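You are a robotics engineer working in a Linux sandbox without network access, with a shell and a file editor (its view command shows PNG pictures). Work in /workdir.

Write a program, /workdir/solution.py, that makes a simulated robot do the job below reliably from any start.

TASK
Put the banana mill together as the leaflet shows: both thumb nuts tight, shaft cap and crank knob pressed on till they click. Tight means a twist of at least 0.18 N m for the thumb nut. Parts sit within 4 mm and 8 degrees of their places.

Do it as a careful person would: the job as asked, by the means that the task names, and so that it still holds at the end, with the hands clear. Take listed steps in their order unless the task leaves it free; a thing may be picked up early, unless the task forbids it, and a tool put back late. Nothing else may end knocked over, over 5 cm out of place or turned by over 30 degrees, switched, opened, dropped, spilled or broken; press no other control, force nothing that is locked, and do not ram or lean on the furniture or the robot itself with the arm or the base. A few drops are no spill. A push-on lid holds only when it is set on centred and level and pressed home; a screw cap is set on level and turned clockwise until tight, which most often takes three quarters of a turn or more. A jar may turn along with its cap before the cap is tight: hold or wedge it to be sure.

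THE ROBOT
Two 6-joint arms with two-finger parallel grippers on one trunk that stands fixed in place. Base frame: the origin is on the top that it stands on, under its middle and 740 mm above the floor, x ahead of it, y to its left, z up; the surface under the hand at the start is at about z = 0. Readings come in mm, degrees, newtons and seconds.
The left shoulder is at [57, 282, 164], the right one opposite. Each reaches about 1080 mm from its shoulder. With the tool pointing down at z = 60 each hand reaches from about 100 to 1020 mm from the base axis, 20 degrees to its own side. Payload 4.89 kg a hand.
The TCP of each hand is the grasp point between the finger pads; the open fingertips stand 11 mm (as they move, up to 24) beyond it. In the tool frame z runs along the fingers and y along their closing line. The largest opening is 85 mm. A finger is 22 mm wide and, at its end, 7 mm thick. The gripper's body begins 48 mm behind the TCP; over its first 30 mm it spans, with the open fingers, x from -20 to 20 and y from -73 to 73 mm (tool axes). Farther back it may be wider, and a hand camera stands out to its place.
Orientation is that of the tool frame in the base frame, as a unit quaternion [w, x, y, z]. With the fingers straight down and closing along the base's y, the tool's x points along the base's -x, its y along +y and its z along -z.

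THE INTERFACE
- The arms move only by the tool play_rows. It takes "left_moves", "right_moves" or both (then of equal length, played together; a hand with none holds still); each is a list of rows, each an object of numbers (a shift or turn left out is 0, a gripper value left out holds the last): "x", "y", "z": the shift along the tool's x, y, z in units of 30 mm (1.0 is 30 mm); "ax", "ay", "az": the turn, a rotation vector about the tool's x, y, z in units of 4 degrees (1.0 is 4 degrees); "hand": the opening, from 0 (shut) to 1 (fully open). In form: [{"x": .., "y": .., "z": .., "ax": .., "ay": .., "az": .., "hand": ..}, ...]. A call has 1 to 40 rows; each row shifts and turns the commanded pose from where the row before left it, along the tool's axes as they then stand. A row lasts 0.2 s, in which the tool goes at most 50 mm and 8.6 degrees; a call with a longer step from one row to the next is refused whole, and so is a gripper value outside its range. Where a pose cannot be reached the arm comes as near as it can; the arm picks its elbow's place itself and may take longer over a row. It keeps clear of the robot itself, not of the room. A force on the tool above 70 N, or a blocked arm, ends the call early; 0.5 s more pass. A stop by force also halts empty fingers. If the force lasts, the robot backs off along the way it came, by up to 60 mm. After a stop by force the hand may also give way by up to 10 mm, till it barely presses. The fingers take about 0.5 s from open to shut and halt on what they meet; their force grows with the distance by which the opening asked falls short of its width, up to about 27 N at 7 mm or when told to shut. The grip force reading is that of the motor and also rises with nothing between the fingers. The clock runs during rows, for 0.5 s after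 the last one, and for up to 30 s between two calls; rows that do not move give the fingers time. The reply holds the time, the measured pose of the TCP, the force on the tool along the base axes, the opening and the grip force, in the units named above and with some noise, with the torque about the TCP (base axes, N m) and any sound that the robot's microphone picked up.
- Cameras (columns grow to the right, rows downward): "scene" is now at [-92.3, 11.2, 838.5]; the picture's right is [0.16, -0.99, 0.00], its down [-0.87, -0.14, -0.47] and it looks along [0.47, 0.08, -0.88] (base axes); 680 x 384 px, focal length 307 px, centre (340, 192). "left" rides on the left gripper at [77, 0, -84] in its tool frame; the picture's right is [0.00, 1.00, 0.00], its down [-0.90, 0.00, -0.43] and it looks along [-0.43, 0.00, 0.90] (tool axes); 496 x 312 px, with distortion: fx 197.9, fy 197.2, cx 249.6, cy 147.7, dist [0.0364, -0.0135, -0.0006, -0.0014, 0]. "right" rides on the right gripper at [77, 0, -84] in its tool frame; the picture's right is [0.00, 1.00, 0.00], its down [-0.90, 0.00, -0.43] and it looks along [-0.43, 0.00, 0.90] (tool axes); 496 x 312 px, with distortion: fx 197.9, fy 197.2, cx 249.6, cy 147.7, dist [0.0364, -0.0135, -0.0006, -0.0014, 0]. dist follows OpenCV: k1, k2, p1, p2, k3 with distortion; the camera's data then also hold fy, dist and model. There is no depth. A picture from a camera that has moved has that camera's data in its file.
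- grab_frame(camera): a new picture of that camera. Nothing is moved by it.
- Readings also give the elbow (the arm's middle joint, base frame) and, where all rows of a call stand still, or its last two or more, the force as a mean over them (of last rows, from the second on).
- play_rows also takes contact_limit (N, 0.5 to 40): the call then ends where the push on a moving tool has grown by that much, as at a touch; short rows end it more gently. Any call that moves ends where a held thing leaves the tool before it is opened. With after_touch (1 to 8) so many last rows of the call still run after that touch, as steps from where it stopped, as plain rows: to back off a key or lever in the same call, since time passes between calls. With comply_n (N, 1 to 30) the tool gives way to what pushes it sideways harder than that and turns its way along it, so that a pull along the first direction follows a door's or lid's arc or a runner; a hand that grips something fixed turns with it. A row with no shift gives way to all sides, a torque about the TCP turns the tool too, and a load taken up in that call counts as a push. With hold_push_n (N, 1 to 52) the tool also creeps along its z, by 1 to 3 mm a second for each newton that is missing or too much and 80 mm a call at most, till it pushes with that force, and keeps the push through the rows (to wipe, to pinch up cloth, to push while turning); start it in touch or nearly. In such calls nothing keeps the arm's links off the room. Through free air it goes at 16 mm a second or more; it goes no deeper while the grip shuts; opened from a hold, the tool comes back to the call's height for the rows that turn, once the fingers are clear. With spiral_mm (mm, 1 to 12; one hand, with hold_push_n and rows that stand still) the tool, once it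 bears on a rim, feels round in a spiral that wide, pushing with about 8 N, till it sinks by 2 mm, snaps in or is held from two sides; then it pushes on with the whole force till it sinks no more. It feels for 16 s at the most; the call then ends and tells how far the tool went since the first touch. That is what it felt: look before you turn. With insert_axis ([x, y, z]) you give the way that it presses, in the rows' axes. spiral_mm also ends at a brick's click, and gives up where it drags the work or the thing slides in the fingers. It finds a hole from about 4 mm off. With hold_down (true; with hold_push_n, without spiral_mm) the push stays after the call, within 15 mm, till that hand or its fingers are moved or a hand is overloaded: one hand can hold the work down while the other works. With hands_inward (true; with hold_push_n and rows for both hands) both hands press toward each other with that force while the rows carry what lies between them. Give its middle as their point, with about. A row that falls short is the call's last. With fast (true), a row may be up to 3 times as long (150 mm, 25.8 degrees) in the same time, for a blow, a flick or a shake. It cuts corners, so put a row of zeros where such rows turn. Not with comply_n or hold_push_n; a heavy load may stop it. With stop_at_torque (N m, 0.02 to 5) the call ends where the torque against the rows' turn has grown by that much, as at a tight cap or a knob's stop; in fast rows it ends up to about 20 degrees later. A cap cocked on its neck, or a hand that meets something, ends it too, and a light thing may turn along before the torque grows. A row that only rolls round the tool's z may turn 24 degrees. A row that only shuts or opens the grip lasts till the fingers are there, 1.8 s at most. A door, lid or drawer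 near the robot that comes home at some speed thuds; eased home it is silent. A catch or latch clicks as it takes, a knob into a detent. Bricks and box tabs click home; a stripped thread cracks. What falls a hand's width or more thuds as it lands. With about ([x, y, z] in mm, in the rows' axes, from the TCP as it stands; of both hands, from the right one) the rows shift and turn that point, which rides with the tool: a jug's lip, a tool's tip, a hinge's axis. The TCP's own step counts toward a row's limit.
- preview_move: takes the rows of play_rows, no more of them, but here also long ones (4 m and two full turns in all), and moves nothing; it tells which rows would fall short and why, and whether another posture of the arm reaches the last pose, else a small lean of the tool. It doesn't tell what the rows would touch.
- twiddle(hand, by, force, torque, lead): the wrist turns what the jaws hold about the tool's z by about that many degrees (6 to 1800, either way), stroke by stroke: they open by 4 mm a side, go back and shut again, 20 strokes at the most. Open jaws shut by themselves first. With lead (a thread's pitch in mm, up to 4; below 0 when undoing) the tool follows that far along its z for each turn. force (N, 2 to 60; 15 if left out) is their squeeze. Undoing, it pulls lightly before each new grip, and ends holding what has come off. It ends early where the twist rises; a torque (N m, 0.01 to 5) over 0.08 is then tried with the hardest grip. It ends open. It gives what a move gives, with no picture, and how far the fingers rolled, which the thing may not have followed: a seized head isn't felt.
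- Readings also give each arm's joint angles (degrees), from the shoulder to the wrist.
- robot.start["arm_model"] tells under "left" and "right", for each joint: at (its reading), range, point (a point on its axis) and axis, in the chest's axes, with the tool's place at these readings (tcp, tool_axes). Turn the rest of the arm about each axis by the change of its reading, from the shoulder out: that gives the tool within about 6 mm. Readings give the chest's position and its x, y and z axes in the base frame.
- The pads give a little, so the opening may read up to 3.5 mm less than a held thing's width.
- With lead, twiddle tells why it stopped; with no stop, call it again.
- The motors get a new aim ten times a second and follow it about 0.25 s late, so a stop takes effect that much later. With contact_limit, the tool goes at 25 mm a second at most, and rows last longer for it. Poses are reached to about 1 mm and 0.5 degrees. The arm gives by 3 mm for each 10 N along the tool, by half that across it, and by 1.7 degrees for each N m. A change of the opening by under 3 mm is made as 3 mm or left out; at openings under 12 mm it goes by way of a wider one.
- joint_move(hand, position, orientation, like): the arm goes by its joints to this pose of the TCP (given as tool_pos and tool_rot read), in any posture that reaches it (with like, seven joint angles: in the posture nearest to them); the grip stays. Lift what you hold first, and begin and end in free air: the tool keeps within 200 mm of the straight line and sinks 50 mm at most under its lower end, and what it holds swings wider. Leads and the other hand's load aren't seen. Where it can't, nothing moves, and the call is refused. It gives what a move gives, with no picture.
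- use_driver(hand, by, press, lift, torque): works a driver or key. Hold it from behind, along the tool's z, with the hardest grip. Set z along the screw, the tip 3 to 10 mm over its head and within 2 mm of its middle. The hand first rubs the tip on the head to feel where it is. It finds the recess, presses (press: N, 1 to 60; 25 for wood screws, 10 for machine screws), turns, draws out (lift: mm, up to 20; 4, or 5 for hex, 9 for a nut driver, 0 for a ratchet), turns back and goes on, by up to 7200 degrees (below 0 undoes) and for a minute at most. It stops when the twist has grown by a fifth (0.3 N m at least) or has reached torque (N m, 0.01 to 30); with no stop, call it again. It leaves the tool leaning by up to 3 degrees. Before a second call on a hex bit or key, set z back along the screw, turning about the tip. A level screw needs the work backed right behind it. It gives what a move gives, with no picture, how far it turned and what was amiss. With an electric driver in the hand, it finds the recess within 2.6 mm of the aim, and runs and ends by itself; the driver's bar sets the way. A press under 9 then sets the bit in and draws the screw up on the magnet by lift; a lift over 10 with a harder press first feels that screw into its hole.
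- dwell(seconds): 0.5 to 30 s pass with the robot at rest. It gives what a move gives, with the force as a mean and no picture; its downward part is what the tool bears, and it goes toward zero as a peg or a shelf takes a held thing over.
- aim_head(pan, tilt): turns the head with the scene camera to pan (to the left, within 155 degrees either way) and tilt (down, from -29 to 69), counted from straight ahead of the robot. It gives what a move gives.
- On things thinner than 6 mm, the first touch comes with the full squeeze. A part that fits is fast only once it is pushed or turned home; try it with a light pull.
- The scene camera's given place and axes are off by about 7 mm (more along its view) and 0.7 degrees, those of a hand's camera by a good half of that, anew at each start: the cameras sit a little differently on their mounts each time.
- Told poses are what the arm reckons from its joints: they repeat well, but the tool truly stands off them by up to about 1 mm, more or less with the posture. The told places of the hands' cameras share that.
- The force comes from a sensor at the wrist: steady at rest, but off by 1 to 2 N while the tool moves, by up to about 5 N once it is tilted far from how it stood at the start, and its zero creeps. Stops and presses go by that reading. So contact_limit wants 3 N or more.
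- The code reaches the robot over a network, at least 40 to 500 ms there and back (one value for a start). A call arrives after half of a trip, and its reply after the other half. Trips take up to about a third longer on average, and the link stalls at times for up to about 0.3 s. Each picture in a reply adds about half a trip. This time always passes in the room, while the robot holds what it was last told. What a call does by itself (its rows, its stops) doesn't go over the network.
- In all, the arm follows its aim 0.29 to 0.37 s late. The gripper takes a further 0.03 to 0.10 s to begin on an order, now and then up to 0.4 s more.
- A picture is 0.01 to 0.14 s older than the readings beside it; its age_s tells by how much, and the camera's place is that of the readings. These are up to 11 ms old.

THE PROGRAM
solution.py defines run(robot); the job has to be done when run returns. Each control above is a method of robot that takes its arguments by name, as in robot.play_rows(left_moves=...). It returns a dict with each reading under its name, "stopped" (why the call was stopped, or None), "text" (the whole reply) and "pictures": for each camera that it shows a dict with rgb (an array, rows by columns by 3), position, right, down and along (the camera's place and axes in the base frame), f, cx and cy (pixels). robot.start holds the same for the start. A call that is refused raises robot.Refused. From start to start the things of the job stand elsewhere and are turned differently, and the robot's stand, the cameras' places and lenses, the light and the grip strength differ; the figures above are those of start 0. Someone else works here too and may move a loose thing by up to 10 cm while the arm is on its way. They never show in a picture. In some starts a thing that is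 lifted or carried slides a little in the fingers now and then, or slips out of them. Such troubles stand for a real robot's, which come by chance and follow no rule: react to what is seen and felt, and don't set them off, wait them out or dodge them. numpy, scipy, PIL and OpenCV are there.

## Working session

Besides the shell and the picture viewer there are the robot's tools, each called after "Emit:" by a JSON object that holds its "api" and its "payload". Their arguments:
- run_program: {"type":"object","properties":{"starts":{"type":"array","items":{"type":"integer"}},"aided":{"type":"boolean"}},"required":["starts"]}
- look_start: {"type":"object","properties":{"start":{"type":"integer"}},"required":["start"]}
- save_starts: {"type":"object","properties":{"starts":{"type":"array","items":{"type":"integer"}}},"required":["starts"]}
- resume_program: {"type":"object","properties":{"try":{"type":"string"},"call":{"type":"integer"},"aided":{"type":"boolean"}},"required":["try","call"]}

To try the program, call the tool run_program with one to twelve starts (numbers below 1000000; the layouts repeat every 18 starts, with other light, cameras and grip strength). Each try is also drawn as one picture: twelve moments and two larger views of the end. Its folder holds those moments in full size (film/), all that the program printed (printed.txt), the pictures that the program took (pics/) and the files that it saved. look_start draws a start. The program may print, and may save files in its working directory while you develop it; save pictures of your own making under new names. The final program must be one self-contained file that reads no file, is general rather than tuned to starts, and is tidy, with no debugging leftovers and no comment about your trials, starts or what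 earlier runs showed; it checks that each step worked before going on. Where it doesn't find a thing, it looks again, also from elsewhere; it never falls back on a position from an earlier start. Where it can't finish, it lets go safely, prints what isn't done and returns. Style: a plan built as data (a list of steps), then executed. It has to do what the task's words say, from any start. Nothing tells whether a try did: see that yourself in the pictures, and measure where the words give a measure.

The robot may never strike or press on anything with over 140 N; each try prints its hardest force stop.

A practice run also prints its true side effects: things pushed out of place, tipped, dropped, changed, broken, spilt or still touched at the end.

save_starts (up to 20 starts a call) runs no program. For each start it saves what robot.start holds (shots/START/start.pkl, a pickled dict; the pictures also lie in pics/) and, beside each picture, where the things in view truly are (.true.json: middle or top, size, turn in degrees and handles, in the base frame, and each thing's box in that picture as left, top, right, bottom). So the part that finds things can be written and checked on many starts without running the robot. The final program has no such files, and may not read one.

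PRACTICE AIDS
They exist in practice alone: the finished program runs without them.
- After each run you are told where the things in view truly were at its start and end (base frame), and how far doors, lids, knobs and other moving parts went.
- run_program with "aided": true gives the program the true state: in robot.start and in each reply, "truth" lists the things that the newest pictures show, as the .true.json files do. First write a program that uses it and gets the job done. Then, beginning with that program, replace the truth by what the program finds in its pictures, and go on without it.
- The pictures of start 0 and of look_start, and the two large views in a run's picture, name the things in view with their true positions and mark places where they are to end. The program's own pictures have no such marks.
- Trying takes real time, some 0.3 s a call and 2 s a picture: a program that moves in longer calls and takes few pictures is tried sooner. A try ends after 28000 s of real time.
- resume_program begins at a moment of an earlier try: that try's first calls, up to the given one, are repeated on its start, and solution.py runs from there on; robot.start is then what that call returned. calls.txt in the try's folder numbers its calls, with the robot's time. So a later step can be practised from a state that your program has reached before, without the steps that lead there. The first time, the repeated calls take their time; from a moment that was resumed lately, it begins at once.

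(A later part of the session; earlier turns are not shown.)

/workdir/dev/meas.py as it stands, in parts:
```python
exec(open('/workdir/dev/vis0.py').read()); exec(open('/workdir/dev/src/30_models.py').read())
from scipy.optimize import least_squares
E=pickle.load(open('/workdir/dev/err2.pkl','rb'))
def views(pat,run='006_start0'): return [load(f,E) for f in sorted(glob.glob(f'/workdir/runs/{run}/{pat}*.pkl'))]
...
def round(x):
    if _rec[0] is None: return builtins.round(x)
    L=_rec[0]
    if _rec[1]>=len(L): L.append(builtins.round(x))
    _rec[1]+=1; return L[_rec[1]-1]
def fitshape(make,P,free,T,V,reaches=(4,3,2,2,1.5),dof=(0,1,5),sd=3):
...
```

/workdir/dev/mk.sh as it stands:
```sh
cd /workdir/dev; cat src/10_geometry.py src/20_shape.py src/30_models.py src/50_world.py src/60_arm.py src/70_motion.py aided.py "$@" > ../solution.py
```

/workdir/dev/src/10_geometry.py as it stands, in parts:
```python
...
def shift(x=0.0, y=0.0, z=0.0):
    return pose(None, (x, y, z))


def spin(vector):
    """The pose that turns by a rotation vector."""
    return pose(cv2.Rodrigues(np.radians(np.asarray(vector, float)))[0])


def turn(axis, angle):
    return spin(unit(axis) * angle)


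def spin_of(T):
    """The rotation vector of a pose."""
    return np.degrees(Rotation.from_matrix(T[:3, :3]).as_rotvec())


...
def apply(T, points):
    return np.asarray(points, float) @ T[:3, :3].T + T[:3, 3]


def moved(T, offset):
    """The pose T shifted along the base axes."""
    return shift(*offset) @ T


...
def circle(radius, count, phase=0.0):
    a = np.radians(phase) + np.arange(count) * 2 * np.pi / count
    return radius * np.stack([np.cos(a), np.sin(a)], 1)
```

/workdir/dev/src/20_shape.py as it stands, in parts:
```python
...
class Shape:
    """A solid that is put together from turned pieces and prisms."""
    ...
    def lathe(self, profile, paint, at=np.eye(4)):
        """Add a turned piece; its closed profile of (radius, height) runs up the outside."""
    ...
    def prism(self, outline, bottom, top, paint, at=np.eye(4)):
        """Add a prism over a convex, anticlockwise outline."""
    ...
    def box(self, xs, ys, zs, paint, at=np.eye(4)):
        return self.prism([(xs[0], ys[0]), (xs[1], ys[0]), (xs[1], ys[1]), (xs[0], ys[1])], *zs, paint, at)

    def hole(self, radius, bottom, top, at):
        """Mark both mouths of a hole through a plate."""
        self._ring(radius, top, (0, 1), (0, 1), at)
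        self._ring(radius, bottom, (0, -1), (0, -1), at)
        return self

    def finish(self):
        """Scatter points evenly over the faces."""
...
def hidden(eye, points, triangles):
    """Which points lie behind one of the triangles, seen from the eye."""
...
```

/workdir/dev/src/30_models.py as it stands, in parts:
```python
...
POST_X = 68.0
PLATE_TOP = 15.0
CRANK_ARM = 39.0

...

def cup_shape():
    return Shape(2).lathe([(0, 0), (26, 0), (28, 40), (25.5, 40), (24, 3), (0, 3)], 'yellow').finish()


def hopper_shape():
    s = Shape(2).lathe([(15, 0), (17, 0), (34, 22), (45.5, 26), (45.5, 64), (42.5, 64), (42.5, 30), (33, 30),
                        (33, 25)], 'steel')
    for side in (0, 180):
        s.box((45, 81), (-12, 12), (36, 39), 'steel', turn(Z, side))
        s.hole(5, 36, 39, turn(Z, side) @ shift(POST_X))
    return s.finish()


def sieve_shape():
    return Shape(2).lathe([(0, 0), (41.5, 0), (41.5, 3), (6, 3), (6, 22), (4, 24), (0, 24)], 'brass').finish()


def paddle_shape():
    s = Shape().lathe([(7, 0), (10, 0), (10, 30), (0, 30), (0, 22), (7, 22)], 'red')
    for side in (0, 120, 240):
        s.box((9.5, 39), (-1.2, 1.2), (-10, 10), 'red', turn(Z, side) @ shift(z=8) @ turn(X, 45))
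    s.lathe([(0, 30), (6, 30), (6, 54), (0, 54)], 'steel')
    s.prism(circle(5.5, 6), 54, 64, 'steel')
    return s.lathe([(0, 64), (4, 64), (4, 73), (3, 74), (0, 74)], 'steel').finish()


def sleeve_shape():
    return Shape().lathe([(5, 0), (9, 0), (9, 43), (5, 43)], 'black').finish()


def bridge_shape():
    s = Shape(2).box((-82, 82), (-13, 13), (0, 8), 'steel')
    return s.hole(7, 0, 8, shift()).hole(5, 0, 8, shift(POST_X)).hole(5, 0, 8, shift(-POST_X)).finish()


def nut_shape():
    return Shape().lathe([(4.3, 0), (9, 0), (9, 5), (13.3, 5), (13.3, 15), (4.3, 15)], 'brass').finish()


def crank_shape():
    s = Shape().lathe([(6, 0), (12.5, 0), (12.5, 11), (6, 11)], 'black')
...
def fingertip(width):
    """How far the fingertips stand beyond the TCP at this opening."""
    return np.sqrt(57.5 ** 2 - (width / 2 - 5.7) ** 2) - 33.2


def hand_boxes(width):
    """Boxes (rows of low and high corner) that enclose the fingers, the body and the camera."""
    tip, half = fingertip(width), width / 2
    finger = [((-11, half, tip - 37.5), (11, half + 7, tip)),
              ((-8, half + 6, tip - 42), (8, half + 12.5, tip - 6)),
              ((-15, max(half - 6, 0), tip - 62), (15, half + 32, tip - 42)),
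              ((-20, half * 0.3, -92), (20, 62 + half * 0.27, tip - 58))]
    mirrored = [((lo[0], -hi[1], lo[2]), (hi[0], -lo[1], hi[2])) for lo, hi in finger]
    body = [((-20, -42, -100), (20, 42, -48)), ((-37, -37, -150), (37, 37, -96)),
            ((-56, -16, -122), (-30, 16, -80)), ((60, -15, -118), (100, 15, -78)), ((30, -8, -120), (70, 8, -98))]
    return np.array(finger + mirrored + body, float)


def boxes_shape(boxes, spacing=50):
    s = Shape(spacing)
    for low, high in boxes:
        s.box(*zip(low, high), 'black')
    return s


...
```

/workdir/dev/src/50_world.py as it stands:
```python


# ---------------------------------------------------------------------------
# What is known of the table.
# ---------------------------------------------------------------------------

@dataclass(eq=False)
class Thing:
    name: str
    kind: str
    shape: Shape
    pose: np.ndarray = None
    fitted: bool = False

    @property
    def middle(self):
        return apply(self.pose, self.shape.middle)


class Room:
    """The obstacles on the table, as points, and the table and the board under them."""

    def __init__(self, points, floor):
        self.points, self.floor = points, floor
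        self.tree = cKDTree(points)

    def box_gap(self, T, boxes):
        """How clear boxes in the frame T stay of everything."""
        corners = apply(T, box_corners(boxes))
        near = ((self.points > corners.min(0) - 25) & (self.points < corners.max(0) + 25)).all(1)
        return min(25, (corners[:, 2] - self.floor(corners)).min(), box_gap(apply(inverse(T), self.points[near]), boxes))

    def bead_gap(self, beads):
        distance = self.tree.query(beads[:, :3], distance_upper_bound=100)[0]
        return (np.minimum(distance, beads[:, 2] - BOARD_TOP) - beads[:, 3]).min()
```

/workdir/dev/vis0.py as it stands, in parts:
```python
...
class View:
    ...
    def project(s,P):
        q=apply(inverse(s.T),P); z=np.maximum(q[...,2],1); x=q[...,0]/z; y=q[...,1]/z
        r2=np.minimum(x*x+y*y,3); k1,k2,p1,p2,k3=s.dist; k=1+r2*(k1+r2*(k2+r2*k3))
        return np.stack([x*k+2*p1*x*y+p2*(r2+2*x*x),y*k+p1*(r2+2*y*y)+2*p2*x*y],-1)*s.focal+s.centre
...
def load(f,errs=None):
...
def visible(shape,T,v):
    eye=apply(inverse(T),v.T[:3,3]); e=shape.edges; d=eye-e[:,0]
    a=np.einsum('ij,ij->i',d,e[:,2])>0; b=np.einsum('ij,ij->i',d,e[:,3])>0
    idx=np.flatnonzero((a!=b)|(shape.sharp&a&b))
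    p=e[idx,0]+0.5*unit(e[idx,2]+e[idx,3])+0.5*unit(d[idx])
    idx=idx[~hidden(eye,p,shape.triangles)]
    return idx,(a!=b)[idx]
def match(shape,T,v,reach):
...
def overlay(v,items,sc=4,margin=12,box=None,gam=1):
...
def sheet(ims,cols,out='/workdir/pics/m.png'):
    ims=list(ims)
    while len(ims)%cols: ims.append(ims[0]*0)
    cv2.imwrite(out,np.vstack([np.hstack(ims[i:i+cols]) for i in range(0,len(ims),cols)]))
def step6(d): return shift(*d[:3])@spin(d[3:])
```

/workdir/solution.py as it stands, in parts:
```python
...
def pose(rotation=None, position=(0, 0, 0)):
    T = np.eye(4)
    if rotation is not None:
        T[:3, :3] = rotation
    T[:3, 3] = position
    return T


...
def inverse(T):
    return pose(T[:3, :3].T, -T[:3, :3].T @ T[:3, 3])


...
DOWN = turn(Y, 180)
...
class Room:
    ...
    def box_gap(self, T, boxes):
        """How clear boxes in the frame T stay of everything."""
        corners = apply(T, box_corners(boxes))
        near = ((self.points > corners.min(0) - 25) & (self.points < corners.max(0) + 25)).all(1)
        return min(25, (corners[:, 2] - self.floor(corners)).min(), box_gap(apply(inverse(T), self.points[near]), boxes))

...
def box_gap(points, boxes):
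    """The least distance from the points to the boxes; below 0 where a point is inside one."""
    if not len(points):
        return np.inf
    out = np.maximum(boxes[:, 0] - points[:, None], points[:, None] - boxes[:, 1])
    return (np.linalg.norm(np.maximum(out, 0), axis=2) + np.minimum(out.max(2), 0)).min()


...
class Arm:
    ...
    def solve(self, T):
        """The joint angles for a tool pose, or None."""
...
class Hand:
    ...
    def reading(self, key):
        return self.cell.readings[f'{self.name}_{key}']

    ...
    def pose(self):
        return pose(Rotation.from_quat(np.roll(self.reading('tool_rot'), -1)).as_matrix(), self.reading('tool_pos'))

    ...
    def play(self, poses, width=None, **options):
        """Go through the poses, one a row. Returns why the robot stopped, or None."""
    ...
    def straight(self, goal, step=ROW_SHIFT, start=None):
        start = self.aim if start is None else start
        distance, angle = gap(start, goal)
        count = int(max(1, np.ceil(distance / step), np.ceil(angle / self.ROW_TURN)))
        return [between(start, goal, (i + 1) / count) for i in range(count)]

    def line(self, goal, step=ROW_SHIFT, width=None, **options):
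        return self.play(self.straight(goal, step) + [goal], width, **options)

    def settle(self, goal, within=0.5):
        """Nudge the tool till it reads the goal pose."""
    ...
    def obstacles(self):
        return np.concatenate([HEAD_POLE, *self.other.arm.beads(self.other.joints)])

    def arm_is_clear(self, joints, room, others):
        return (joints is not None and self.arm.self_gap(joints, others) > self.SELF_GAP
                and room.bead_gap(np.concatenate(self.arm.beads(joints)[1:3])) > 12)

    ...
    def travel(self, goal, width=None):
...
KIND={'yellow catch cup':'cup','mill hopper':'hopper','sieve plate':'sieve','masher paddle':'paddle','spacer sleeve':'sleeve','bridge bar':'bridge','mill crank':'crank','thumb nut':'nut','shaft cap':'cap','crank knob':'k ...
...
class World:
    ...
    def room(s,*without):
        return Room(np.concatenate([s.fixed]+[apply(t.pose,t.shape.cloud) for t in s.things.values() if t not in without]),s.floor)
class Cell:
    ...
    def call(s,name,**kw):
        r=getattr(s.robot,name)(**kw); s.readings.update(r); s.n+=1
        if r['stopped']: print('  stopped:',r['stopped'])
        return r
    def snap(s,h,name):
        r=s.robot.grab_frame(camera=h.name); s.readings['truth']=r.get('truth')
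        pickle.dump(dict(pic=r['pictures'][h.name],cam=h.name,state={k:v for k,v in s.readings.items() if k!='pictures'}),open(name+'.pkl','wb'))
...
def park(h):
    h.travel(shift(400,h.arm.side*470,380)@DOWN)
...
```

```bash
cd /workdir/dev; python3 - <<'EOF'
import re
s=open('src/30_models.py').read()
a=s.index('def cup_shape'); b=s.index('# ----',a)
new='''def cup_shape():
    return Shape(2).lathe([(0, 0), (28, 0), (28, 40), (26, 40), (26, 2), (0, 2)], 'yellow').finish()


def hopper_shape():
    s = Shape(2).lathe([(18.5, 0), (21, 0), (21, 5), (37, 23), (45.5, 23), (45.5, 64), (42.3, 64), (42.3, 27.5),
                        (36.5, 27.5), (18.5, 5)], 'steel')
    for side in (0, 180):
        s.box((45, 81), (-12, 12), (25, 29), 'steel', turn(Z, side))
        s.hole(5, 25, 29, turn(Z, side) @ shift(POST_X))
    return s.finish()


def sieve_shape():
    return Shape(2).lathe([(0, 0), (41.3, 0), (41.3, 3), (6, 3), (6, 22.5), (4.5, 24), (0, 24)], 'brass').finish()


def paddle_shape():
    s = Shape().lathe([(6.5, 0), (10.5, 0), (10.5, 29), (0, 29), (0, 22), (6.5, 22)], 'red')
    for side in (0, 120, 240):
        s.box((10, 38.8), (-1.2, 1.2), (-8.8, 8.8), 'red', turn(Z, side) @ shift(z=7.1) @ turn(X, -49))
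    s.lathe([(0, 29), (6, 29), (6, 47.3), (0, 47.3)], 'steel')
    s.prism(circle(5.8, 6, 30), 47.3, 64.8, 'steel')
    return s.lathe([(0, 64.8), (4, 64.8), (4, 73), (3, 74), (0, 74)], 'steel').finish()


def sleeve_shape():
    return Shape().lathe([(5, 0), (9, 0), (9, 42.7), (5, 42.7)], 'black').finish()


def bridge_shape():
    s = Shape(2).box((-82, 82), (-13, 13), (0, 8), 'steel')
    return s.hole(6.6, 0, 8, shift()).hole(4.7, 0, 8, shift(POST_X)).hole(4.7, 0, 8, shift(-POST_X)).finish()


def nut_shape():
    return Shape().lathe([(4.2, 0), (9, 0), (9, 4.3), (13.4, 4.3), (13.4, 14.8), (4.2, 14.8)], 'brass').finish()


def crank_shape():
    s = Shape().lathe([(5.9, 0), (12.2, 0), (12.2, 12.5), (5.9, 12.5)], 'black')
    s.box((10, 46), (-7, 7), (0, 7.5), 'black')
    return s.lathe([(0, 7.5), (4, 7.5), (4, 23), (3, 24), (0, 24)], 'steel', shift(CRANK_ARM)).finish()


def cap_shape():
    return Shape(1).lathe([(4, 0), (9.5, 0), (9.5, 12.8), (6, 16), (0, 16), (0, 9), (4, 9)], 'red').finish()


def knob_shape():
    return Shape(1).lathe([(4, 0), (9.9, 0), (10.1, 15), (11.5, 26.5), (7.6, 32), (0, 32), (0, 15), (4, 15)],
                          'wood').finish()


'''
s=s[:a]+new+s[b:]
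s=s.replace('CRANK_ARM = 39.0','CRANK_ARM = 40.0')
open('src/30_models.py','w').write(s)
EOF
cat > calib3.py <<'EOF'
exec(open('meas.py').read())
import sys
V=views('cal')
np.set_printoptions(precision=4); print(pickle.load(open('/workdir/runs/006_start0/cal_l05.pkl','rb'))['pic']['right']); np.set_printoptions(precision=2)
NOM=shift(76.85,0,-84.55)@spin([-19.95,-19.98,88.39])
for v in V: v.told=v.tools[v.cam]@NOM
s=Shape(2.5).box((-90,90),(-50,50),(3,15),'cream').finish(); T0=shift(375,120,16)@turn(Z,-90)
x=np.zeros(12+8+2)
for i,h in enumerate(('left','right')): x[6*i:6*i+3]=E[h][:3,3]; x[6*i+3:6*i+6]=spin_of(E[h])
def setp(x):
    for v in V:
        i=0 if v.cam=='left' else 1; v.err=step6(x[6*i:6*i+6])
def TT(x,v):
    i=0 if v.cam=='left' else 1; return moved(T0,x[12+4*i:15+4*i])@turn(Z,x[15+4*i])
def pts(x,i): return s.edges[i,0]*[1+x[20]/90,1+x[20]/50,1]
for reach in (4,3,2,2,1.5):
    setp(x); Ms=[]
    for v in V:
        idx,P,uv,n,off,c=match(s,TT(x,v),v,reach); vi,vo=visible(s,TT(x,v),v); o=np.isin(idx,vi[vo])&(s.edges[idx,0,2]>14)
        o&=~hidden(v.T[:3,3],P,apply(v.tools[v.cam],boxes_shape(hand_boxes(v.state[v.cam+'_width'])[:9]).triangles))
        Ms.append((idx[o],(uv+n*off[:,None])[o],n[o]))
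    def res(x):
        setp(x); return np.concatenate([np.einsum('ij,ij->i',v.project(apply(TT(x,v),pts(x,i)))-t,n) for v,(i,t,n) in zip(V,Ms)])
    r=least_squares(res,x,loss='cauchy',f_scale=0.4); x=r.x
print(reach,x[:6],x[6:12],x[12:],np.median(abs(r.fun)))
setp(x)
for v,(i,t,n) in zip(V,Ms):
    r=np.einsum('ij,ij->i',v.project(apply(TT(x,v),pts(x,i)))-t,n); w=abs(r)<1
    print(v.name,len(r),np.median(abs(r)).round(2),np.linalg.lstsq(n[w],r[w],rcond=None)[0])
pickle.dump({'left':NOM@step6(x[:6]),'right':NOM@step6(x[6:12])},open('mount0.pkl','wb'))
# fingers
for cam in ('left','right'):
  for w in (85,45,20):
    U=[v for v in V if v.cam==cam and abs(v.state[cam+'_width']-w)<4]
    for v in U: v.told=NOM
    def make(a,b,tip,back,x1,x0,dy):
        s=Shape(1.5)
        s.box((x0,x1),(dy+a,dy+b),(back,tip),'k'); s.box((x0,x1),(dy-b,dy-a),(back,tip),'k'); return s
    ww=np.mean([v.state[cam+'_width'] for v in U])
    P=dict(a=ww/2,b=ww/2+7,tip=fingertip(ww)-1,back=fingertip(ww)-37.5,x1=11,x0=-11,dy=0)
    print(cam,ww,fingertip(ww),end=' ')
    s_,T=fitshape(make,P,['a','b','tip','back','dy'],np.eye(4),U,dof=(),reaches=(4,3,2,2))
EOF
python3 calib3.py
```

```text
[-0.6425  0.7662 -0.0003]
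1.5 [ 0.87 -1.99  1.17 -0.29 -0.02  0.15] [-1.9   3.01  3.82 -0.2   0.13  0.53] [-0.36 -0.3   0.41 -0.02 -0.17 -0.04 -1.62 -0.04 -0.2   0.  ] 0.14105119851603676
cal_l00 149 0.1 [0.13 0.05]
cal_l01 105 0.09 [ 0.03 -0.09]
cal_l02 107 0.08 [ 0.12 -0.02]
cal_l03 141 0.15 [-0.27  0.01]
cal_l04 222 0.22 [ 0.3  -0.02]
cal_l05 127 0.16 [ 0.04 -0.11]
cal_l06 177 0.15 [0.07 0.21]
cal_l08 103 0.29 [-0.34  0.18]
cal_l09 119 0.24 [-0.42  0.26]
cal_l10 178 0.14 [ 0.09 -0.11]
cal_l12 59 0.2 [-0.22 -0.2 ]
cal_r00 152 0.12 [0.   0.08]
cal_r01 109 0.12 [-0.47  0.04]
cal_r04 218 0.14 [-0.1  0. ]
cal_r05 124 0.12 [-0.02  0.09]
cal_r06 172 0.11 [0.03 0.15]
cal_r08 105 0.15 [ 0.15 -0.05]
cal_r09 114 0.16 [ 0.06 -0.13]
cal_r10 173 0.09 [0.02 0.05]
cal_r12 38 0.12 [-0.   -0.17]
left 85.2 10.89807252023607 {'a': 42.94, 'b': 49.5, 'tip': 10.83, 'back': -26.49, 'x1': 11.0, 'x0': -11.0, 'dy': -0.2} [0. 0. 0.] 0.0 0.29
left 45.20000000000001 21.760349343867887 {'a': 22.79, 'b': 29.44, 'tip': 20.51, 'back': -15.68, 'x1': 11.0, 'x0': -11.0, 'dy': -0.15} [0. 0. 0.] 0.0 0.27
left 20.4 24.12364259186605 {'a': 10.2, 'b': 16.96, 'tip': 20.37, 'back': -13.31, 'x1': 11.0, 'x0': -11.0, 'dy': -0.2} [0. 0. 0.] 0.0 0.26
right 85.2 10.89807252023607 {'a': 42.78, 'b': 49.42, 'tip': 12.47, 'back': -26.84, 'x1': 11.0, 'x0': -11.0, 'dy': -0.44} [0. 0. 0.] 0.0 0.17
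right 45.20000000000001 21.760349343867887 {'a': 22.67, 'b': 29.31, 'tip': 22.5, 'back': -14.12, 'x1': 11.0, 'x0': -11.0, 'dy': -0.44} [0. 0. 0.] 0.0 0.16
right 20.0 24.13899196881647 {'a': 10.13, 'b': 16.79, 'tip': 22.09, 'back': -11.72, 'x1': 11.0, 'x0': -11.0, 'dy': -0.46} [0. 0. 0.] 0.0 0.18
```

```bash
cd /workdir/dev; cat > t1.py <<'EOF'
exec(open('meas.py').read())
M=pickle.load(open('mount0.pkl','rb'))
V=views('cal_l'); ims=[]
for n in ('cal_l00','cal_l04','cal_l08','cal_l09','cal_l10','cal_l12'):
    v=[u for u in V if u.name==n][0]; w=v.state[v.cam+'_width']; v.told=M[v.cam]; v.err=np.eye(4)
    s=Shape(3); t=fingertip(w)
    s.box((-11,11),(w/2+.2,w/2+6.8),(t-37.4,t),'k'); s.box((-11,11),(-w/2-6.8,-w/2-.2),(t-37.4,t),'k')
    c=v.project([11,-(w/2+3)*(w>30),t-15])
    ims.append(overlay(v,[(s,np.eye(4))],520,box=(*c,42),gam=0.5))
sheet(ims,3)
EOF
python3 t1.py
```

```text
(no output)
```

View /workdir/pics/m.png

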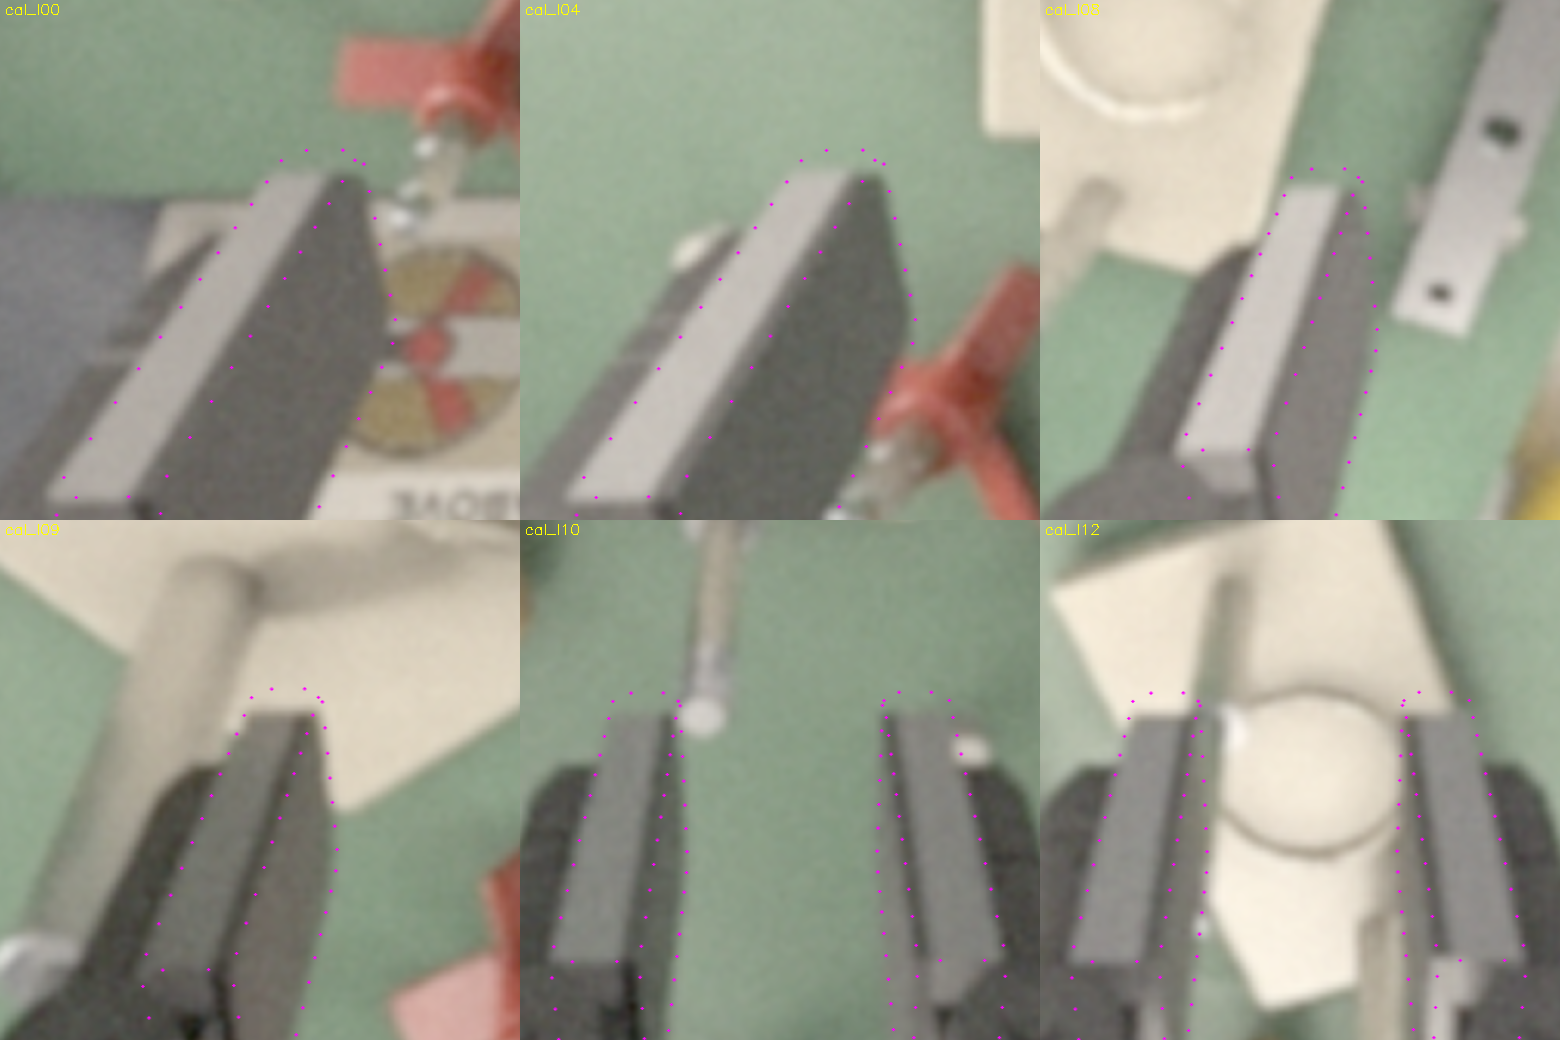

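```bash
cd /workdir/dev; cat > phys.py <<'EOF'
np.set_printoptions(precision=1,suppress=True,linewidth=170)
SEAT={'cup':shift(z=15),'hopper':shift(z=60),'sieve':shift(z=87.5),'paddle':shift(z=90.5),'sleeve':shift(-68,0,89),'sleeve2':shift(68,0,89),'bridge':shift(z=132),
 'nut':shift(-68,0,140),'nut2':shift(68,0,140),'crank':shift(z=140),'cap':shift(z=156),'knob':shift(40,0,148)}
ENTRY={'cup':5,'hopper':69,'sieve':37,'paddle':22,'sleeve':65,'bridge':33,'nut':14,'crank':25,'cap':9,'knob':16}
# pinch point, width, bite, yaws, symmetric turns
GR={'cup':((0,0,30),56,12,range(0,360,15)),'hopper':((0,43.9,52),3.2,12,(0,180)),'sieve':((0,0,14),12,8,range(0,360,15)),'paddle':((0,0,56),10,6,range(30,390,60)),
 'sleeve':((0,0,30),18,10,range(0,360,15)),'bridge':((0,0,4),26,4,(0,180)),'nut':((0,0,9.5),26.8,6,range(0,360,15)),'crank':((0,0,6),24.4,3.5,(0,180)),'cap':((0,0,8),19,5,range(0,360,15)),'knob':((0,0,22),23,6,range(0,360,15))}
SYM={'hopper':(0,180),'paddle':(0,120,240),'bridge':(0,180),'crank':(0,)}
def plan(c,t,hands,tilts=(0,15,-15,30,-30,45,-45),target=None,lying=False):
    P,w,bite,yaws=GR[t.kind]; room=c.world.room(t); best=None
    seat=target if target is not None else c.world.things['base'].pose@SEAT[t.name]
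    for h in hands:
        others=h.obstacles()
        for tilt in tilts:
            for yaw in yaws:
              for side in ((0,180) if t.kind=='hopper' else (0,)):
                G=turn(Z,side)@shift(*P)@turn(Z,yaw)@turn(Y,tilt)@DOWN@shift(z=bite-fingertip(w)); T=t.pose@G
                if lying and abs(T[2,1])>0.05: continue
                j=h.arm.solve(T)
                if j is None or T[2,2]>-0.5: continue
                g=min(room.box_gap(T,hand_boxes(x)) for x in (w,w+16))
                if g<1 or not h.arm_is_clear(j,room,others) or not h.arm_is_clear(h.arm.solve(T@shift(z=-60)),room,others): continue
                for s in SYM.get(t.kind,range(0,360,15)):
                    S=seat@turn(Z,s); U=S@G; j2=h.arm.solve(U)
                    if j2 is None: continue
                    cost=abs(tilt)*(0 if lying else 1)+abs(j[5])/20+abs(j2[5])/20+(abs(j2[4]-90)+abs(j[4]-90))/10
                    if best and cost-10>best[0]: continue
                    g2=min(room.box_gap(U,hand_boxes(x)[1:4]) for x in (w,w+12)); g2=min(g2,room.box_gap(U,hand_boxes(w+12)[5:]))
                    cost-=min(g2,10)
                    if g2<2 or room.box_gap(U,hand_boxes(w+12))<0.5 or not h.arm_is_clear(j2,room,others): continue
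                    if best is None or cost<best[0]: best=(cost,h,G,S,tilt,yaw,s,g,g2)
    print(t.name,best and (best[1].name,)+tuple(np.round(best[4:],1)))
    return best[1:4]
def info(c,h,tag):
    r=c.readings; print(' ',tag,'t',r['time_s'],'p',np.array(h.reading('tool_pos')),'F',np.array(h.reading('force')),'M',h.reading('moment'),'w',h.reading('width'),h.reading('gripper_force'),[l for l in r['text'].split('\n') if 'ound' in l or 'click' in l])
def pick(c,h,t,G):
    w=GR[t.kind][1]; T=t.pose@G
    h.travel(T@shift(z=-60),w+16); c.snap(h,t.name+'_hover'); h.line(T,20); h.settle(T); info(c,h,'at')
    h.play([h.aim]*2,0); info(c,h,'shut'); h.load,h.grip=t,inverse(h.pose)@t.pose
    h.line(moved(h.aim,(0,0,60)),20); c.call('dwell',seconds=0.6); info(c,h,'lifted'); print('   mean',h.reading('mean force')); c.snap(h,t.name+'_held')
def put(c,h,t,S,entry=None,limit=5,off=(0,0,0)):
    U=moved(S@inverse(h.grip),off); e=ENTRY[t.kind] if entry is None else entry
    h.travel(moved(U,(0,0,e+35))); A=moved(U,(0,0,e+5)); h.line(A,15); h.settle(A); c.snap(h,t.name+'_over'); info(c,h,'over')
    st=h.play(h.straight(moved(U,(0,0,-4)),2.5),contact_limit=limit); info(c,h,'down'); print('   above seat',(h.pose[:3,3]-U[:3,3]))
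    return U
def drop(c,h,t,S):
    h.play([h.aim]*2,GR[t.kind][1]+12); info(c,h,'open'); t.pose=S; h.load=None
    h.line(h.aim@shift(z=-70),20); c.snap(h,t.name+'_after')
    for x in c.readings['truth']:
        if KIND.get(x['name']) in (t.kind,'base'): print('   ',x['name'],x['centre'],x['yaw'],x['tilt'])
def resume(robot,done):
    robot.start['truth']=None
    if 'arm_model' not in robot.start: robot.start.update({k:v for k,v in pickle.load(open('/workdir/shots/0/start.pkl','rb')).items() if k not in robot.start and k!='truth'})
    robot.start['pictures']=pickle.load(open('/workdir/shots/0/start.pkl','rb'))['pictures']
    c=Cell(robot); th=c.world.things; th['base'].pose=moved(th['base'].pose,(-0.3,-0.2,0))
    for n,p,y in (('hopper',(443.2,381.65,16),-108.6),('paddle',(492.4,20.4,16),-93),('crank',(193.2,95.3,0),-83.6),('sieve',(292.3,480,16),0),('nut',(386.4,-258.7,16),0),('cap',(497.3,80.2,16),0),('sleeve2',(410.4,-199.8,16),0),('cup',(175.3,304.6,0),0)): th[n].pose=shift(*p)@turn(Z,y)
    th['knob'].pose=shift(309.7,5.1,25.9)@turn(Z,-67)@turn(Y,86.5)
    for n in done: th[n].pose=th['base'].pose@SEAT[n]
    return c,th,c.hands['left'],c.hands['right']
EOF
cat > e5.py <<'EOF'
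def run(robot):
    c,th,L,R=resume(robot,[])
    park(R)
    for n in ('cup','hopper','sieve'):
        t=th[n]; h,G,S=plan(c,t,[L]); pick(c,h,t,G); put(c,h,t,S); drop(c,h,t,S)
    print(c.readings['text'])
    park(L)
    for n in ('paddle','sleeve','sleeve2','bridge'):
        t=th[n]; h,G,S=plan(c,t,[R]); pick(c,h,t,G); put(c,h,t,S); drop(c,h,t,S)
EOF
sh mk.sh phys.py e5.py; cat > t2.py <<'EOF'
exec(open('/workdir/solution.py').read())
class Rb: start=pickle.load(open('/workdir/shots/0/start.pkl','rb'))
c,th,L,R=resume(Rb,[])
for h in (L,R):
    j=h.arm.solve(shift(400,h.arm.side*470,380)@DOWN); c.readings[h.name+'_joint angles']=np.insert(j,2,0)
import time
for n in SEAT:
    t0=time.time(); t=th[n]; h,G,S=plan(c,t,[L] if n in('cup','hopper','sieve') else [R],lying=n=='knob',**({'tilts':(45,-45,60,-60)} if n=='knob' else {})); t.pose=S; print(time.time()-t0)
EOF
python3 t2.py
```

```text
cup ('left', np.float64(45.0), np.float64(345.0), np.float64(105.0), np.float64(13.7), np.float64(6.0))
0.36932969093322754
hopper ('left', np.int64(0), np.int64(0), np.int64(180), np.int64(25), np.int64(25))
0.06764864921569824
sieve ('left', np.float64(15.0), np.float64(45.0), np.float64(0.0), np.float64(3.4), np.float64(7.0))
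0.3595399856567383
paddle ('right', np.int64(0), np.int64(150), np.int64(0), np.int64(25), np.int64(25))
0.13652777671813965
sleeve ('right', np.float64(-30.0), np.float64(240.0), np.float64(330.0), np.float64(16.5), np.float64(2.3))
6.008079767227173
sleeve2 ('right', np.float64(-30.0), np.float64(15.0), np.float64(195.0), np.float64(15.8), np.float64(2.3))
5.893185377120972
bridge ('right', np.float64(0.0), np.float64(180.0), np.float64(0.0), np.float64(1.5), np.float64(10.4))
0.06960010528564453
nut ('right', np.float64(0.0), np.float64(0.0), np.float64(135.0), np.float64(3.5), np.float64(10.2))
0.2693920135498047
nut2 ('right', np.float64(0.0), np.float64(120.0), np.float64(15.0), np.float64(4.1), np.float64(9.5))
0.3812377452850342
crank NoneTraceback (most recent call last):
  File "/workdir/dev/t2.py", line 8, in <module>
    t0=time.time(); t=th[n]; h,G,S=plan(c,t,[L] if n in('cup','hopper','sieve') else [R],lying=n=='knob',**({'tilts':(45,-45,60,-60)} if n=='knob' else {})); t.pose=S; print(time.time()-t0)
                                   ~~~~^^^^^^^^^^^^^^^^^^^^^^^^^^^^^^^^^^^^^^^^^^^^^^^^^^^^^^^^^^^^^^^^^^^^^^^^^^^^^^^^^^^^^^^^^^^^^^^^^^^^^^^^^^^^^^^^^^^^^
  File "<string>", line 712, in plan
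TypeError: 'NoneType' object is not subscriptable
```

```bash
cd /workdir/dev; python3 - <<'EOF'
s=open('src/30_models.py').read()
s=s.replace("((-15, max(half - 6, 0), tip - 62)","((-15, max(half - 6, min(half, 7)), tip - 62)").replace("((-20, half * 0.3, -92)","((-20, max(half * 0.3, 6), -92)")
open('src/30_models.py','w').write(s)
EOF
sh mk.sh phys.py e5.py; python3 t2.py 2>&1 | head -20 | cut -c1-200 | sed 's/np.float64//g;s/np.int64//g'
```

```text
cup ('left', (45.0), (345.0), (105.0), (13.7), (6.0))
0.3291199207305908
hopper ('left', (0), (0), (180), (25), (25))
0.06284976005554199
sieve ('left', (15.0), (45.0), (0.0), (3.4), (7.0))
0.32938361167907715
paddle ('right', (0), (150), (0), (25), (25))
0.1249392032623291
sleeve ('right', (0.0), (240.0), (270.0), (20.6), (3.0))
1.774413824081421
sleeve2 ('right', (0.0), (15.0), (135.0), (20.0), (3.0))
1.3816168308258057
bridge ('right', (0.0), (180.0), (0.0), (1.5), (10.4))
0.06806349754333496
nut ('right', (0.0), (0.0), (135.0), (3.5), (10.2))
0.2635345458984375
nut2 ('right', (0.0), (120.0), (15.0), (4.1), (9.5))
0.3631582260131836
crank None
Traceback (most recent call last):
```

```bash
cd /workdir/dev; sed -i "s/'sieve':((0,0,14),12,8,/'sieve':((0,0,15),12,7,/" phys.py; sh mk.sh phys.py e5.py
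```

```text
(no output)
```

Emit:
{"api": "run_program", "payload": {"starts": [0], "aided": true}}

```text
start 0: the program crashed; ended at 191 s after 133 calls; force stops 1, the hardest at 76 N; side effects: bm bridge is still touched; picture: runs/007_start0/film.png
truly, at the start (base frame, mm): yellow catch cup middle [175.0, 304.0, 20.0], turned 131.0 degrees; mill hopper middle [443.0, 382.0, 48.0], turned -109.0 degrees; sieve plate middle [292.0, 480.0, 28.0], turned 73.0 degrees; masher paddle middle [492.0, 14.0, 53.0], turned -93.0 degrees; spacer sleeve middle [522.0, -147.0, 38.0], turned 131.0 degrees; spacer sleeve middle [410.0, -200.0, 38.0], turned -175.0 degrees; bridge bar middle [260.0, 120.0, 30.0], turned -90.0 degrees; mill crank middle [195.0, 77.0, 12.0], turned -84.0 degrees; thumb nut middle [386.0, -259.0, 24.0], turned -164.0 degrees; thumb nut middle [363.0, -212.0, 24.0], turned -112.0 degrees; shaft cap middle [497.0, 80.0, 24.0], turned -16.0 degrees; crank knob middle [315.0, -10.0, 27.0], turned 113.0 degrees; mill leaflet middle [647.0, 120.0, 133.0], turned -90.0 degrees; mill base middle [375.0, 120.0, 93.0], turned -90.0 degrees; green prep board middle [375.0, 120.0, 15.0], turned -90.0 degrees
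truly, at the end (base frame, mm): yellow catch cup middle [374.0, 120.0, 52.0], turned 149.0 degrees; mill hopper middle [368.0, 121.0, 105.0], turned 82.0 degrees; sieve plate middle [292.0, 480.0, 28.0], turned 80.0 degrees; masher paddle middle [377.0, 111.0, 129.0], turned -87.0 degrees; spacer sleeve middle [376.0, 187.0, 133.0], turned 179.0 degrees; spacer sleeve middle [375.0, 52.0, 123.0], turned -131.0 degrees; bridge bar middle [389.0, 117.0, 207.0], turned -90.0 degrees; mill crank middle [195.0, 77.0, 12.0], turned -84.0 degrees; thumb nut middle [386.0, -259.0, 24.0], turned -164.0 degrees; thumb nut middle [363.0, -212.0, 24.0], turned -112.0 degrees; shaft cap middle [497.0, 80.0, 24.0], turned -16.0 degrees; crank knob middle [319.0, -8.0, 27.0], turned 36.0 degrees; mill base middle [375.0, 120.0, 93.0], turned -90.0 degrees; green prep board middle [375.0, 120.0, 15.0], turned -90.0 degrees; mill leaflet middle [647.0, 120.0, 133.0], turned -90.0 degrees
w's line, as far along as the tool got
  down t 147.1 p [375.  187.1 150.2] F [-0.5 -0.4  0.7] M [0.01, 0.0, 0.02] w 17.2 26.7 []
   above seat [ 0.3 -0.3  1.3]
  open t 148.4 p [375.  187.1 150.2] F [-0.2 -0.1 -0.1] M [0.0, -0.03, 0.02] w 30.4 0.0 []
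    spacer sleeve [375.0, 187.0, 127.0] 179.0 1
    spacer sleeve [410.0, -200.0, 38.0] -175.0 0
    mill base [375.0, 120.0, 93.0] -90.0 0
sleeve2 ('right', np.float64(0.0), np.float64(15.0), np.float64(135.0), np.float64(20.0), np.float64(3.0))
  at t 158.4 p [ 410.4 -199.4   60.3] F [ 0.2  0.7 -0.6] M [-0.13, 0.03, 0.01] w 34.5 0.0 []
  shut t 159.7 p [ 410.4 -199.4   60.4] F [ 0.5  0.7 -0.7] M [-0.12, 0.05, 0.01] w 17.6 26.7 []
  lifted t 162.4 p [ 410.  -199.5  120.4] F [ 0.8 -0.4 -1.3] M [0.04, 0.1, -0.02] w 17.6 26.8 []
   mean [0.5, -0.15, -1.07]
  over t 166.3 p [374.6  52.4 219.3] F [ 0.4  0.3 -0.1] M [-0.06, 0.05, 0.02] w 17.6 26.9 []
  down t 173.0 p [374.8  52.5 145.3] F [0.1 0.  2.4] M [-0.08, 0.07, 0.02] w 17.6 26.6 []
   above seat [ 0.4  0.4 -4.1]
  open t 174.3 p [374.8  52.5 144.6] F [ 0.4  0.3 -0.6] M [-0.06, 0.05, 0.03] w 29.6 0.1 []
    spacer sleeve [375.0, 187.0, 127.0] 179.0 1
    spacer sleeve [375.0, 52.0, 123.0] -131.0 0
    mill base [375.0, 120.0, 93.0] -90.0 0
bridge ('right', np.float64(0.0), np.float64(180.0), np.float64(0.0), np.float64(1.5), np.float64(10.4))
  at t 184.7 p [259.9 120.7  51.1] F [-20.6   2.3  15.4] M [-0.13, -2.56, 0.27] w 42.8 3.6 []
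  shut t 185.9 p [259.7 120.8  51.7] F [-20.9   2.4  18.8] M [-0.31, -2.44, 0.3] w 26.0 26.3 []
  lifted t 188.6 p [267.5 118.  104.1] F [ 0.3  0.4 -1.6] M [-0.07, 0.06, 0.01] w 26.0 26.4 []
   mean [0.3, 0.29, -1.93]
Traceback (most recent call last):
  File "solution.py", line 747, in run
    t=th[n]; h,G,S=plan(c,t,[R]); pick(c,h,t,G); put(c,h,t,S); drop(c,h,t,S)
                                                 ~~~^^^^^^^^^
  File "solution.py", line 722, in put
    h.travel(moved(U,(0,0,e+35))); A=moved(U,(0,0,e+5)); h.line(A,15); h.settle(A); c.snap(h,t.name+'_over'); info(c,h,'over')
    ~~~~~~~~^^^^^^^^^^^^^^^^^^^^^
  File "solution.py", line 627, in travel
    raise Trouble(f'the {self.name} hand did not arrive ({stopped or "out of reach"})')
<run_path>.Trouble: the right hand did not arrive (out of reach)
```

```bash
cd /workdir; sed 's/np.float64//g;s/np.int64//g' runs/007_start0/printed.txt | head -120 | cut -c1-260
```

```text
cup ('left', (45.0), (345.0), (105.0), (13.7), (6.0))
  at t 8.7 p [181.  303.2  35.3] F [ 2.7  3.1 -0.6] M [-0.28, 0.31, 0.42] w 72.4 0.2 []
  shut t 10.0 p [181.1 303.2  35.3] F [ 3.1  3.5 -0.8] M [-0.28, 0.4, 0.46] w 55.6 26.9 []
  lifted t 12.7 p [180.3 303.   95.2] F [ 1.9  3.6 -2.7] M [-0.3, 0.34, 0.41] w 55.6 26.6 []
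   mean [1.88, 3.62, -2.58]
  over t 22.1 p [381.1 120.3  76.7] F [ 3.1  2.7 -1.2] M [-0.25, 0.31, 0.3] w 55.6 25.7 []
  stopped: stopped in row 6 (left hand): the force on the tool changed by as much as was asked; the commanded pose now lies on the row's line, as far along as the tool got
  down t 24.1 p [380.5 119.9  67.3] F [3.3 3.4 1. ] M [-0.28, 0.3, 0.37] w 55.6 26.1 []
   above seat [-0.2 -0.   1. ]
  open t 25.3 p [380.5 119.9  67.3] F [3.1 3.4 0.5] M [-0.32, 0.23, 0.38] w 68.8 0.0 []
    yellow catch cup [375.0, 120.0, 52.0] 148.0 0
    mill base [375.0, 120.0, 93.0] -90.0 0
hopper ('left', (0), (0), (180), (25), (25))
  at t 36.4 p [401.4 395.1  80.5] F [-0.4  0.7  0. ] M [-0.07, -0.05, 0.0] w 19.2 0.1 []
  shut t 37.7 p [401.4 395.1  80.4] F [-0.3  1.1  0.2] M [-0.07, 0.0, -0.01] w 4.4 24.6 []
  lifted t 40.6 p [400.9 395.1 140.5] F [ 0.7  0.1 -2. ] M [0.04, 0.16, -0.03] w 4.4 23.9 []
   mean [0.63, 0.27, -1.85]
  over t 50.3 p [419.  120.4 214.5] F [ 0.9  0.4 -1. ] M [-0.04, 0.05, 0.02] w 4.0 23.3 []
  stopped: stopped in row 4 (left hand): the force on the tool changed by as much as was asked; the commanded pose now lies on the row's line, as far along as the tool got
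  down t 51.7 p [418.4 120.  212.2] F [ 0.2 -0.2 -0.1] M [0.03, -0.08, 0.0] w 4.0 23.5 []
   above seat [-0.2 -0.4 71.8]
  open t 53.2 p [418.4 120.  212.2] F [0.1 0.2 0.4] M [0.0, 0.0, 0.01] w 14.8 0.1 []
    mill hopper [375.0, 119.0, 178.0] 86.0 0
    mill base [375.0, 120.0, 93.0] -90.0 0
sieve ('left', (15.0), (45.0), (0.0), (5.4), (9.0))
  at t 65.6 p [295.1 483.   47.4] F [1.8 1.1 0.2] M [-0.12, 0.24, -0.02] w 27.9 0.1 []
  shut t 66.9 p [295.1 483.   47.4] F [1.8 0.6 0.8] M [-0.04, 0.22, -0.02] w 12.0 26.5 []
  stopped: stopped in row 4 (left hand): the held thing left the tool; the commanded pose is now the measured one
  lifted t 69.6 p [295.  482.8 108.3] F [ 0.9  1.1 -0.3] M [-0.13, 0.14, 0.01] w 0.0 21.4 []
   mean [0.73, 1.08, -0.35]
  stopped: stopped in row 2 (left hand): the force on the tool passed its limit at 76 N (the readings are from after the stop); the commanded pose is now the measured one
  over t 79.6 p [379.  118.6 182. ] F [0.1 3.6 2.3] M [-0.22, 0.02, 0.05] w 0.0 21.7 []
  stopped: stopped in row 3 (left hand): the force on the tool changed by as much as was asked; the commanded pose now lies on the row's line, as far along as the tool got
  down t 80.8 p [379.5 118.5 182. ] F [-0.1  1.5  0.8] M [-0.15, -0.01, 0.04] w 0.0 21.7 []
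   above seat [ 1.8  1.5 47.1]
  open t 82.1 p [379.5 118.4 181.9] F [ 0.4  1.4 -0.9] M [-0.15, 0.06, 0.06] w 24.1 0.0 []
    sieve plate [292.0, 480.0, 28.0] 80.0 0
    mill base [375.0, 120.0, 93.0] -90.0 0
time_s: 83.8
left_tool_pos: [391.2, 105.3, 249.1]
left_tool_rot: [-0.116, 0.382, 0.915, 0.053]
left_force: [-0.1, 1.1, -0.5]
left_moment: [-0.13, -0.01, 0.03]
left_width: 24.1
left_gripper_force: 0.0
left_joint angles: [29.0, 2.7, 0.0, 99.2, 88.0, 94.6, -15.8]
left_elbow: [74.0, 404.0, 588.9]
right_tool_pos: [400.0, -469.6, 380.0]
right_tool_rot: [0.0, 0.0, 1.0, 0.0]
right_force: [0.1, 0.0, -0.2]
right_moment: [0.0, 0.01, 0.01]
right_width: 85.2
right_gripper_force: 0.1
right_joint angles: [-31.3, -23.6, 0.0, 103.6, 80.0, 90.0, -31.3]
right_elbow: [-82.1, -325.8, 554.0]
left joints allow a turn about the tool's z of: [160.0, -190.0]
chest position: [-0.1, -0.2, 164.1]
chest axes: [[1.0, 0.0, 0.0], [0.0, 1.0, 0.0], [0.0, 0.0, 1.0]]
head pan, tilt: [9.4, 61.7]
stops so far: 1, the hardest at 76 N
paddle ('right', (0), (150), (0), (25), (25))
  at t 97.8 p [491.6  20.6  90.3] F [ 0.6 -0.1 -0.8] M [0.0, 0.08, 0.01] w 25.6 0.1 []
  shut t 99.2 p [491.6  20.6  90.3] F [ 0.5  0.1 -0.7] M [-0.01, 0.07, 0.0] w 10.0 26.4 []
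  lifted t 101.9 p [491.9  20.7 150.1] F [ 0.3 -0.7 -0.6] M [0.08, 0.05, -0.02] w 10.0 26.8 []
   mean [0.3, -0.47, -0.53]
  over t 110.3 p [374.4 120.6 207.5] F [ 0.2  0.4 -1.1] M [-0.07, 0.02, 0.02] w 10.0 26.6 []
  down t 113.7 p [373.6 119.7 177.1] F [-2.8 -1.2  2. ] M [-0.16, 0.24, 0.0] w 10.0 26.6 []
   above seat [-0.3 -0.3 -3.7]
  open t 115.4 p [373.5 119.6 176.9] F [ 0.6  0.3 -0.1] M [-0.05, 0.07, 0.01] w 22.0 0.3 []
    masher paddle [374.0, 109.0, 131.0] -89.0 8
    mill base [375.0, 120.0, 93.0] -90.0 0
sleeve ('right', (0.0), (240.0), (270.0), (20.6), (3.0))
  at t 127.7 p [ 521.7 -147.3   60.4] F [ 0.2  0.3 -0.5] M [-0.04, 0.02, 0.01] w 34.1 0.0 []
  shut t 129.0 p [ 521.7 -147.3   60.5] F [ 0.   0.5 -0.1] M [-0.08, 0.01, 0.0] w 17.2 26.6 []
  lifted t 131.6 p [ 521.5 -147.   120.8] F [ 0.4 -0.2 -1.2] M [0.02, 0.06, -0.01] w 17.2 26.8 []
   mean [0.22, 0.13, -0.84]
  over t 140.4 p [374.9 187.4 218.9] F [ 0.1 -0.1 -1. ] M [0.0, 0.02, -0.01] w 17.2 26.7 []
  stopped: stopped in row 30 (right hand): the force on the tool changed by as much as was asked; the commanded pose now lies on the row's line, as far along as the tool got
  down t 147.1 p [375.  187.1 150.2] F [-0.5 -0.4  0.7] M [0.01, 0.0, 0.02] w 17.2 26.7 []
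   above seat [ 0.3 -0.3  1.3]
  open t 148.4 p [375.  187.1 150.2] F [-0.2 -0.1 -0.1] M [0.0, -0.03, 0.02] w 30.4 0.0 []
    spacer sleeve [375.0, 187.0, 127.0] 179.0 1
    spacer sleeve [410.0, -200.0, 38.0] -175.0 0
    mill base [375.0, 120.0, 93.0] -90.0 0
sleeve2 ('right', (0.0), (15.0), (135.0), (20.0), (3.0))
  at t 158.4 p [ 410.4 -199.4   60.3] F [ 0.2  0.7 -0.6] M [-0.13, 0.03, 0.01] w 34.5 0.0 []
  shut t 159.7 p [ 410.4 -199.4   60.4] F [ 0.5  0.7 -0.7] M [-0.12, 0.05, 0.01] w 17.6 26.7 []
  lifted t 162.4 p [ 410.  -199.5  120.4] F [ 0.8 -0.4 -1.3] M [0.04, 0.1, -0.02] w 17.6 26.8 []
   mean [0.5, -0.15, -1.07]
  over t 166.3 p [374.6  52.4 219.3] F [ 0.4  0.3 -0.1] M [-0.06, 0.05, 0.02] w 17.6 26.9 []
  down t 173.0 p [374.8  52.5 145.3] F [0.1 0.  2.4] M [-0.08, 0.07, 0.02] w 17.6 26.6 []
   above seat [ 0.4  0.4 -4.1]
  open t 174.3 p [374.8  52.5 144.6] F [ 0.4  0.3 -0.6] M [-0.06, 0.05, 0.03] w 29.6 0.1 []
    spacer sleeve [375.0, 187.0, 127.0] 179.0 1
    spacer sleeve [375.0, 52.0, 123.0] -131.0 0
    mill base [375.0, 120.0, 93.0] -90.0 0
bridge ('right', (0.0), (180.0), (0.0), (1.5), (10.4))
  at t 184.7 p [259.9 120.7  51.1] F [-20.6   2.3  15.4] M [-0.13, -2.56, 0.27] w 42.8 3.6 []
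  shut t 185.9 p [259.7 120.8  51.7] F [-20.9   2.4  18.8] M [-0.31, -2.44, 0.3] w 26.0 26.3 []
  lifted t 188.6 p [267.5 118.  104.1] F [ 0.3  0.4 -1.6] M [-0.07, 0.06, 0.01] w 26.0 26.4 []
   mean [0.3, 0.29, -1.93]
Traceback (most recent call last):
  File "solution.py", line 747, in run
    t=th[n]; h,G,S=plan(c,t,[R]); pick(c,h,t,G); put(c,h,t,S); drop(c,h,t,S)
                                                 ~~~^^^^^^^^^
  File "solution.py", line 722, in put
    h.travel(moved(U,(0,0,e+35))); A=moved(U,(0,0,e+5)); h.line(A,15); h.settle(A); c.snap(h,t.name+'_over'); info(c,h,'over')
    ~~~~~~~~^^^^^^^^^^^^^^^^^^^^^
  File "solution.py", line 627, in travel
    raise Trouble(f'the {self.name} hand did not arrive ({stopped or "out of reach"})')
<run_path>.Trouble: the right hand did not arrive (out of reach)
```

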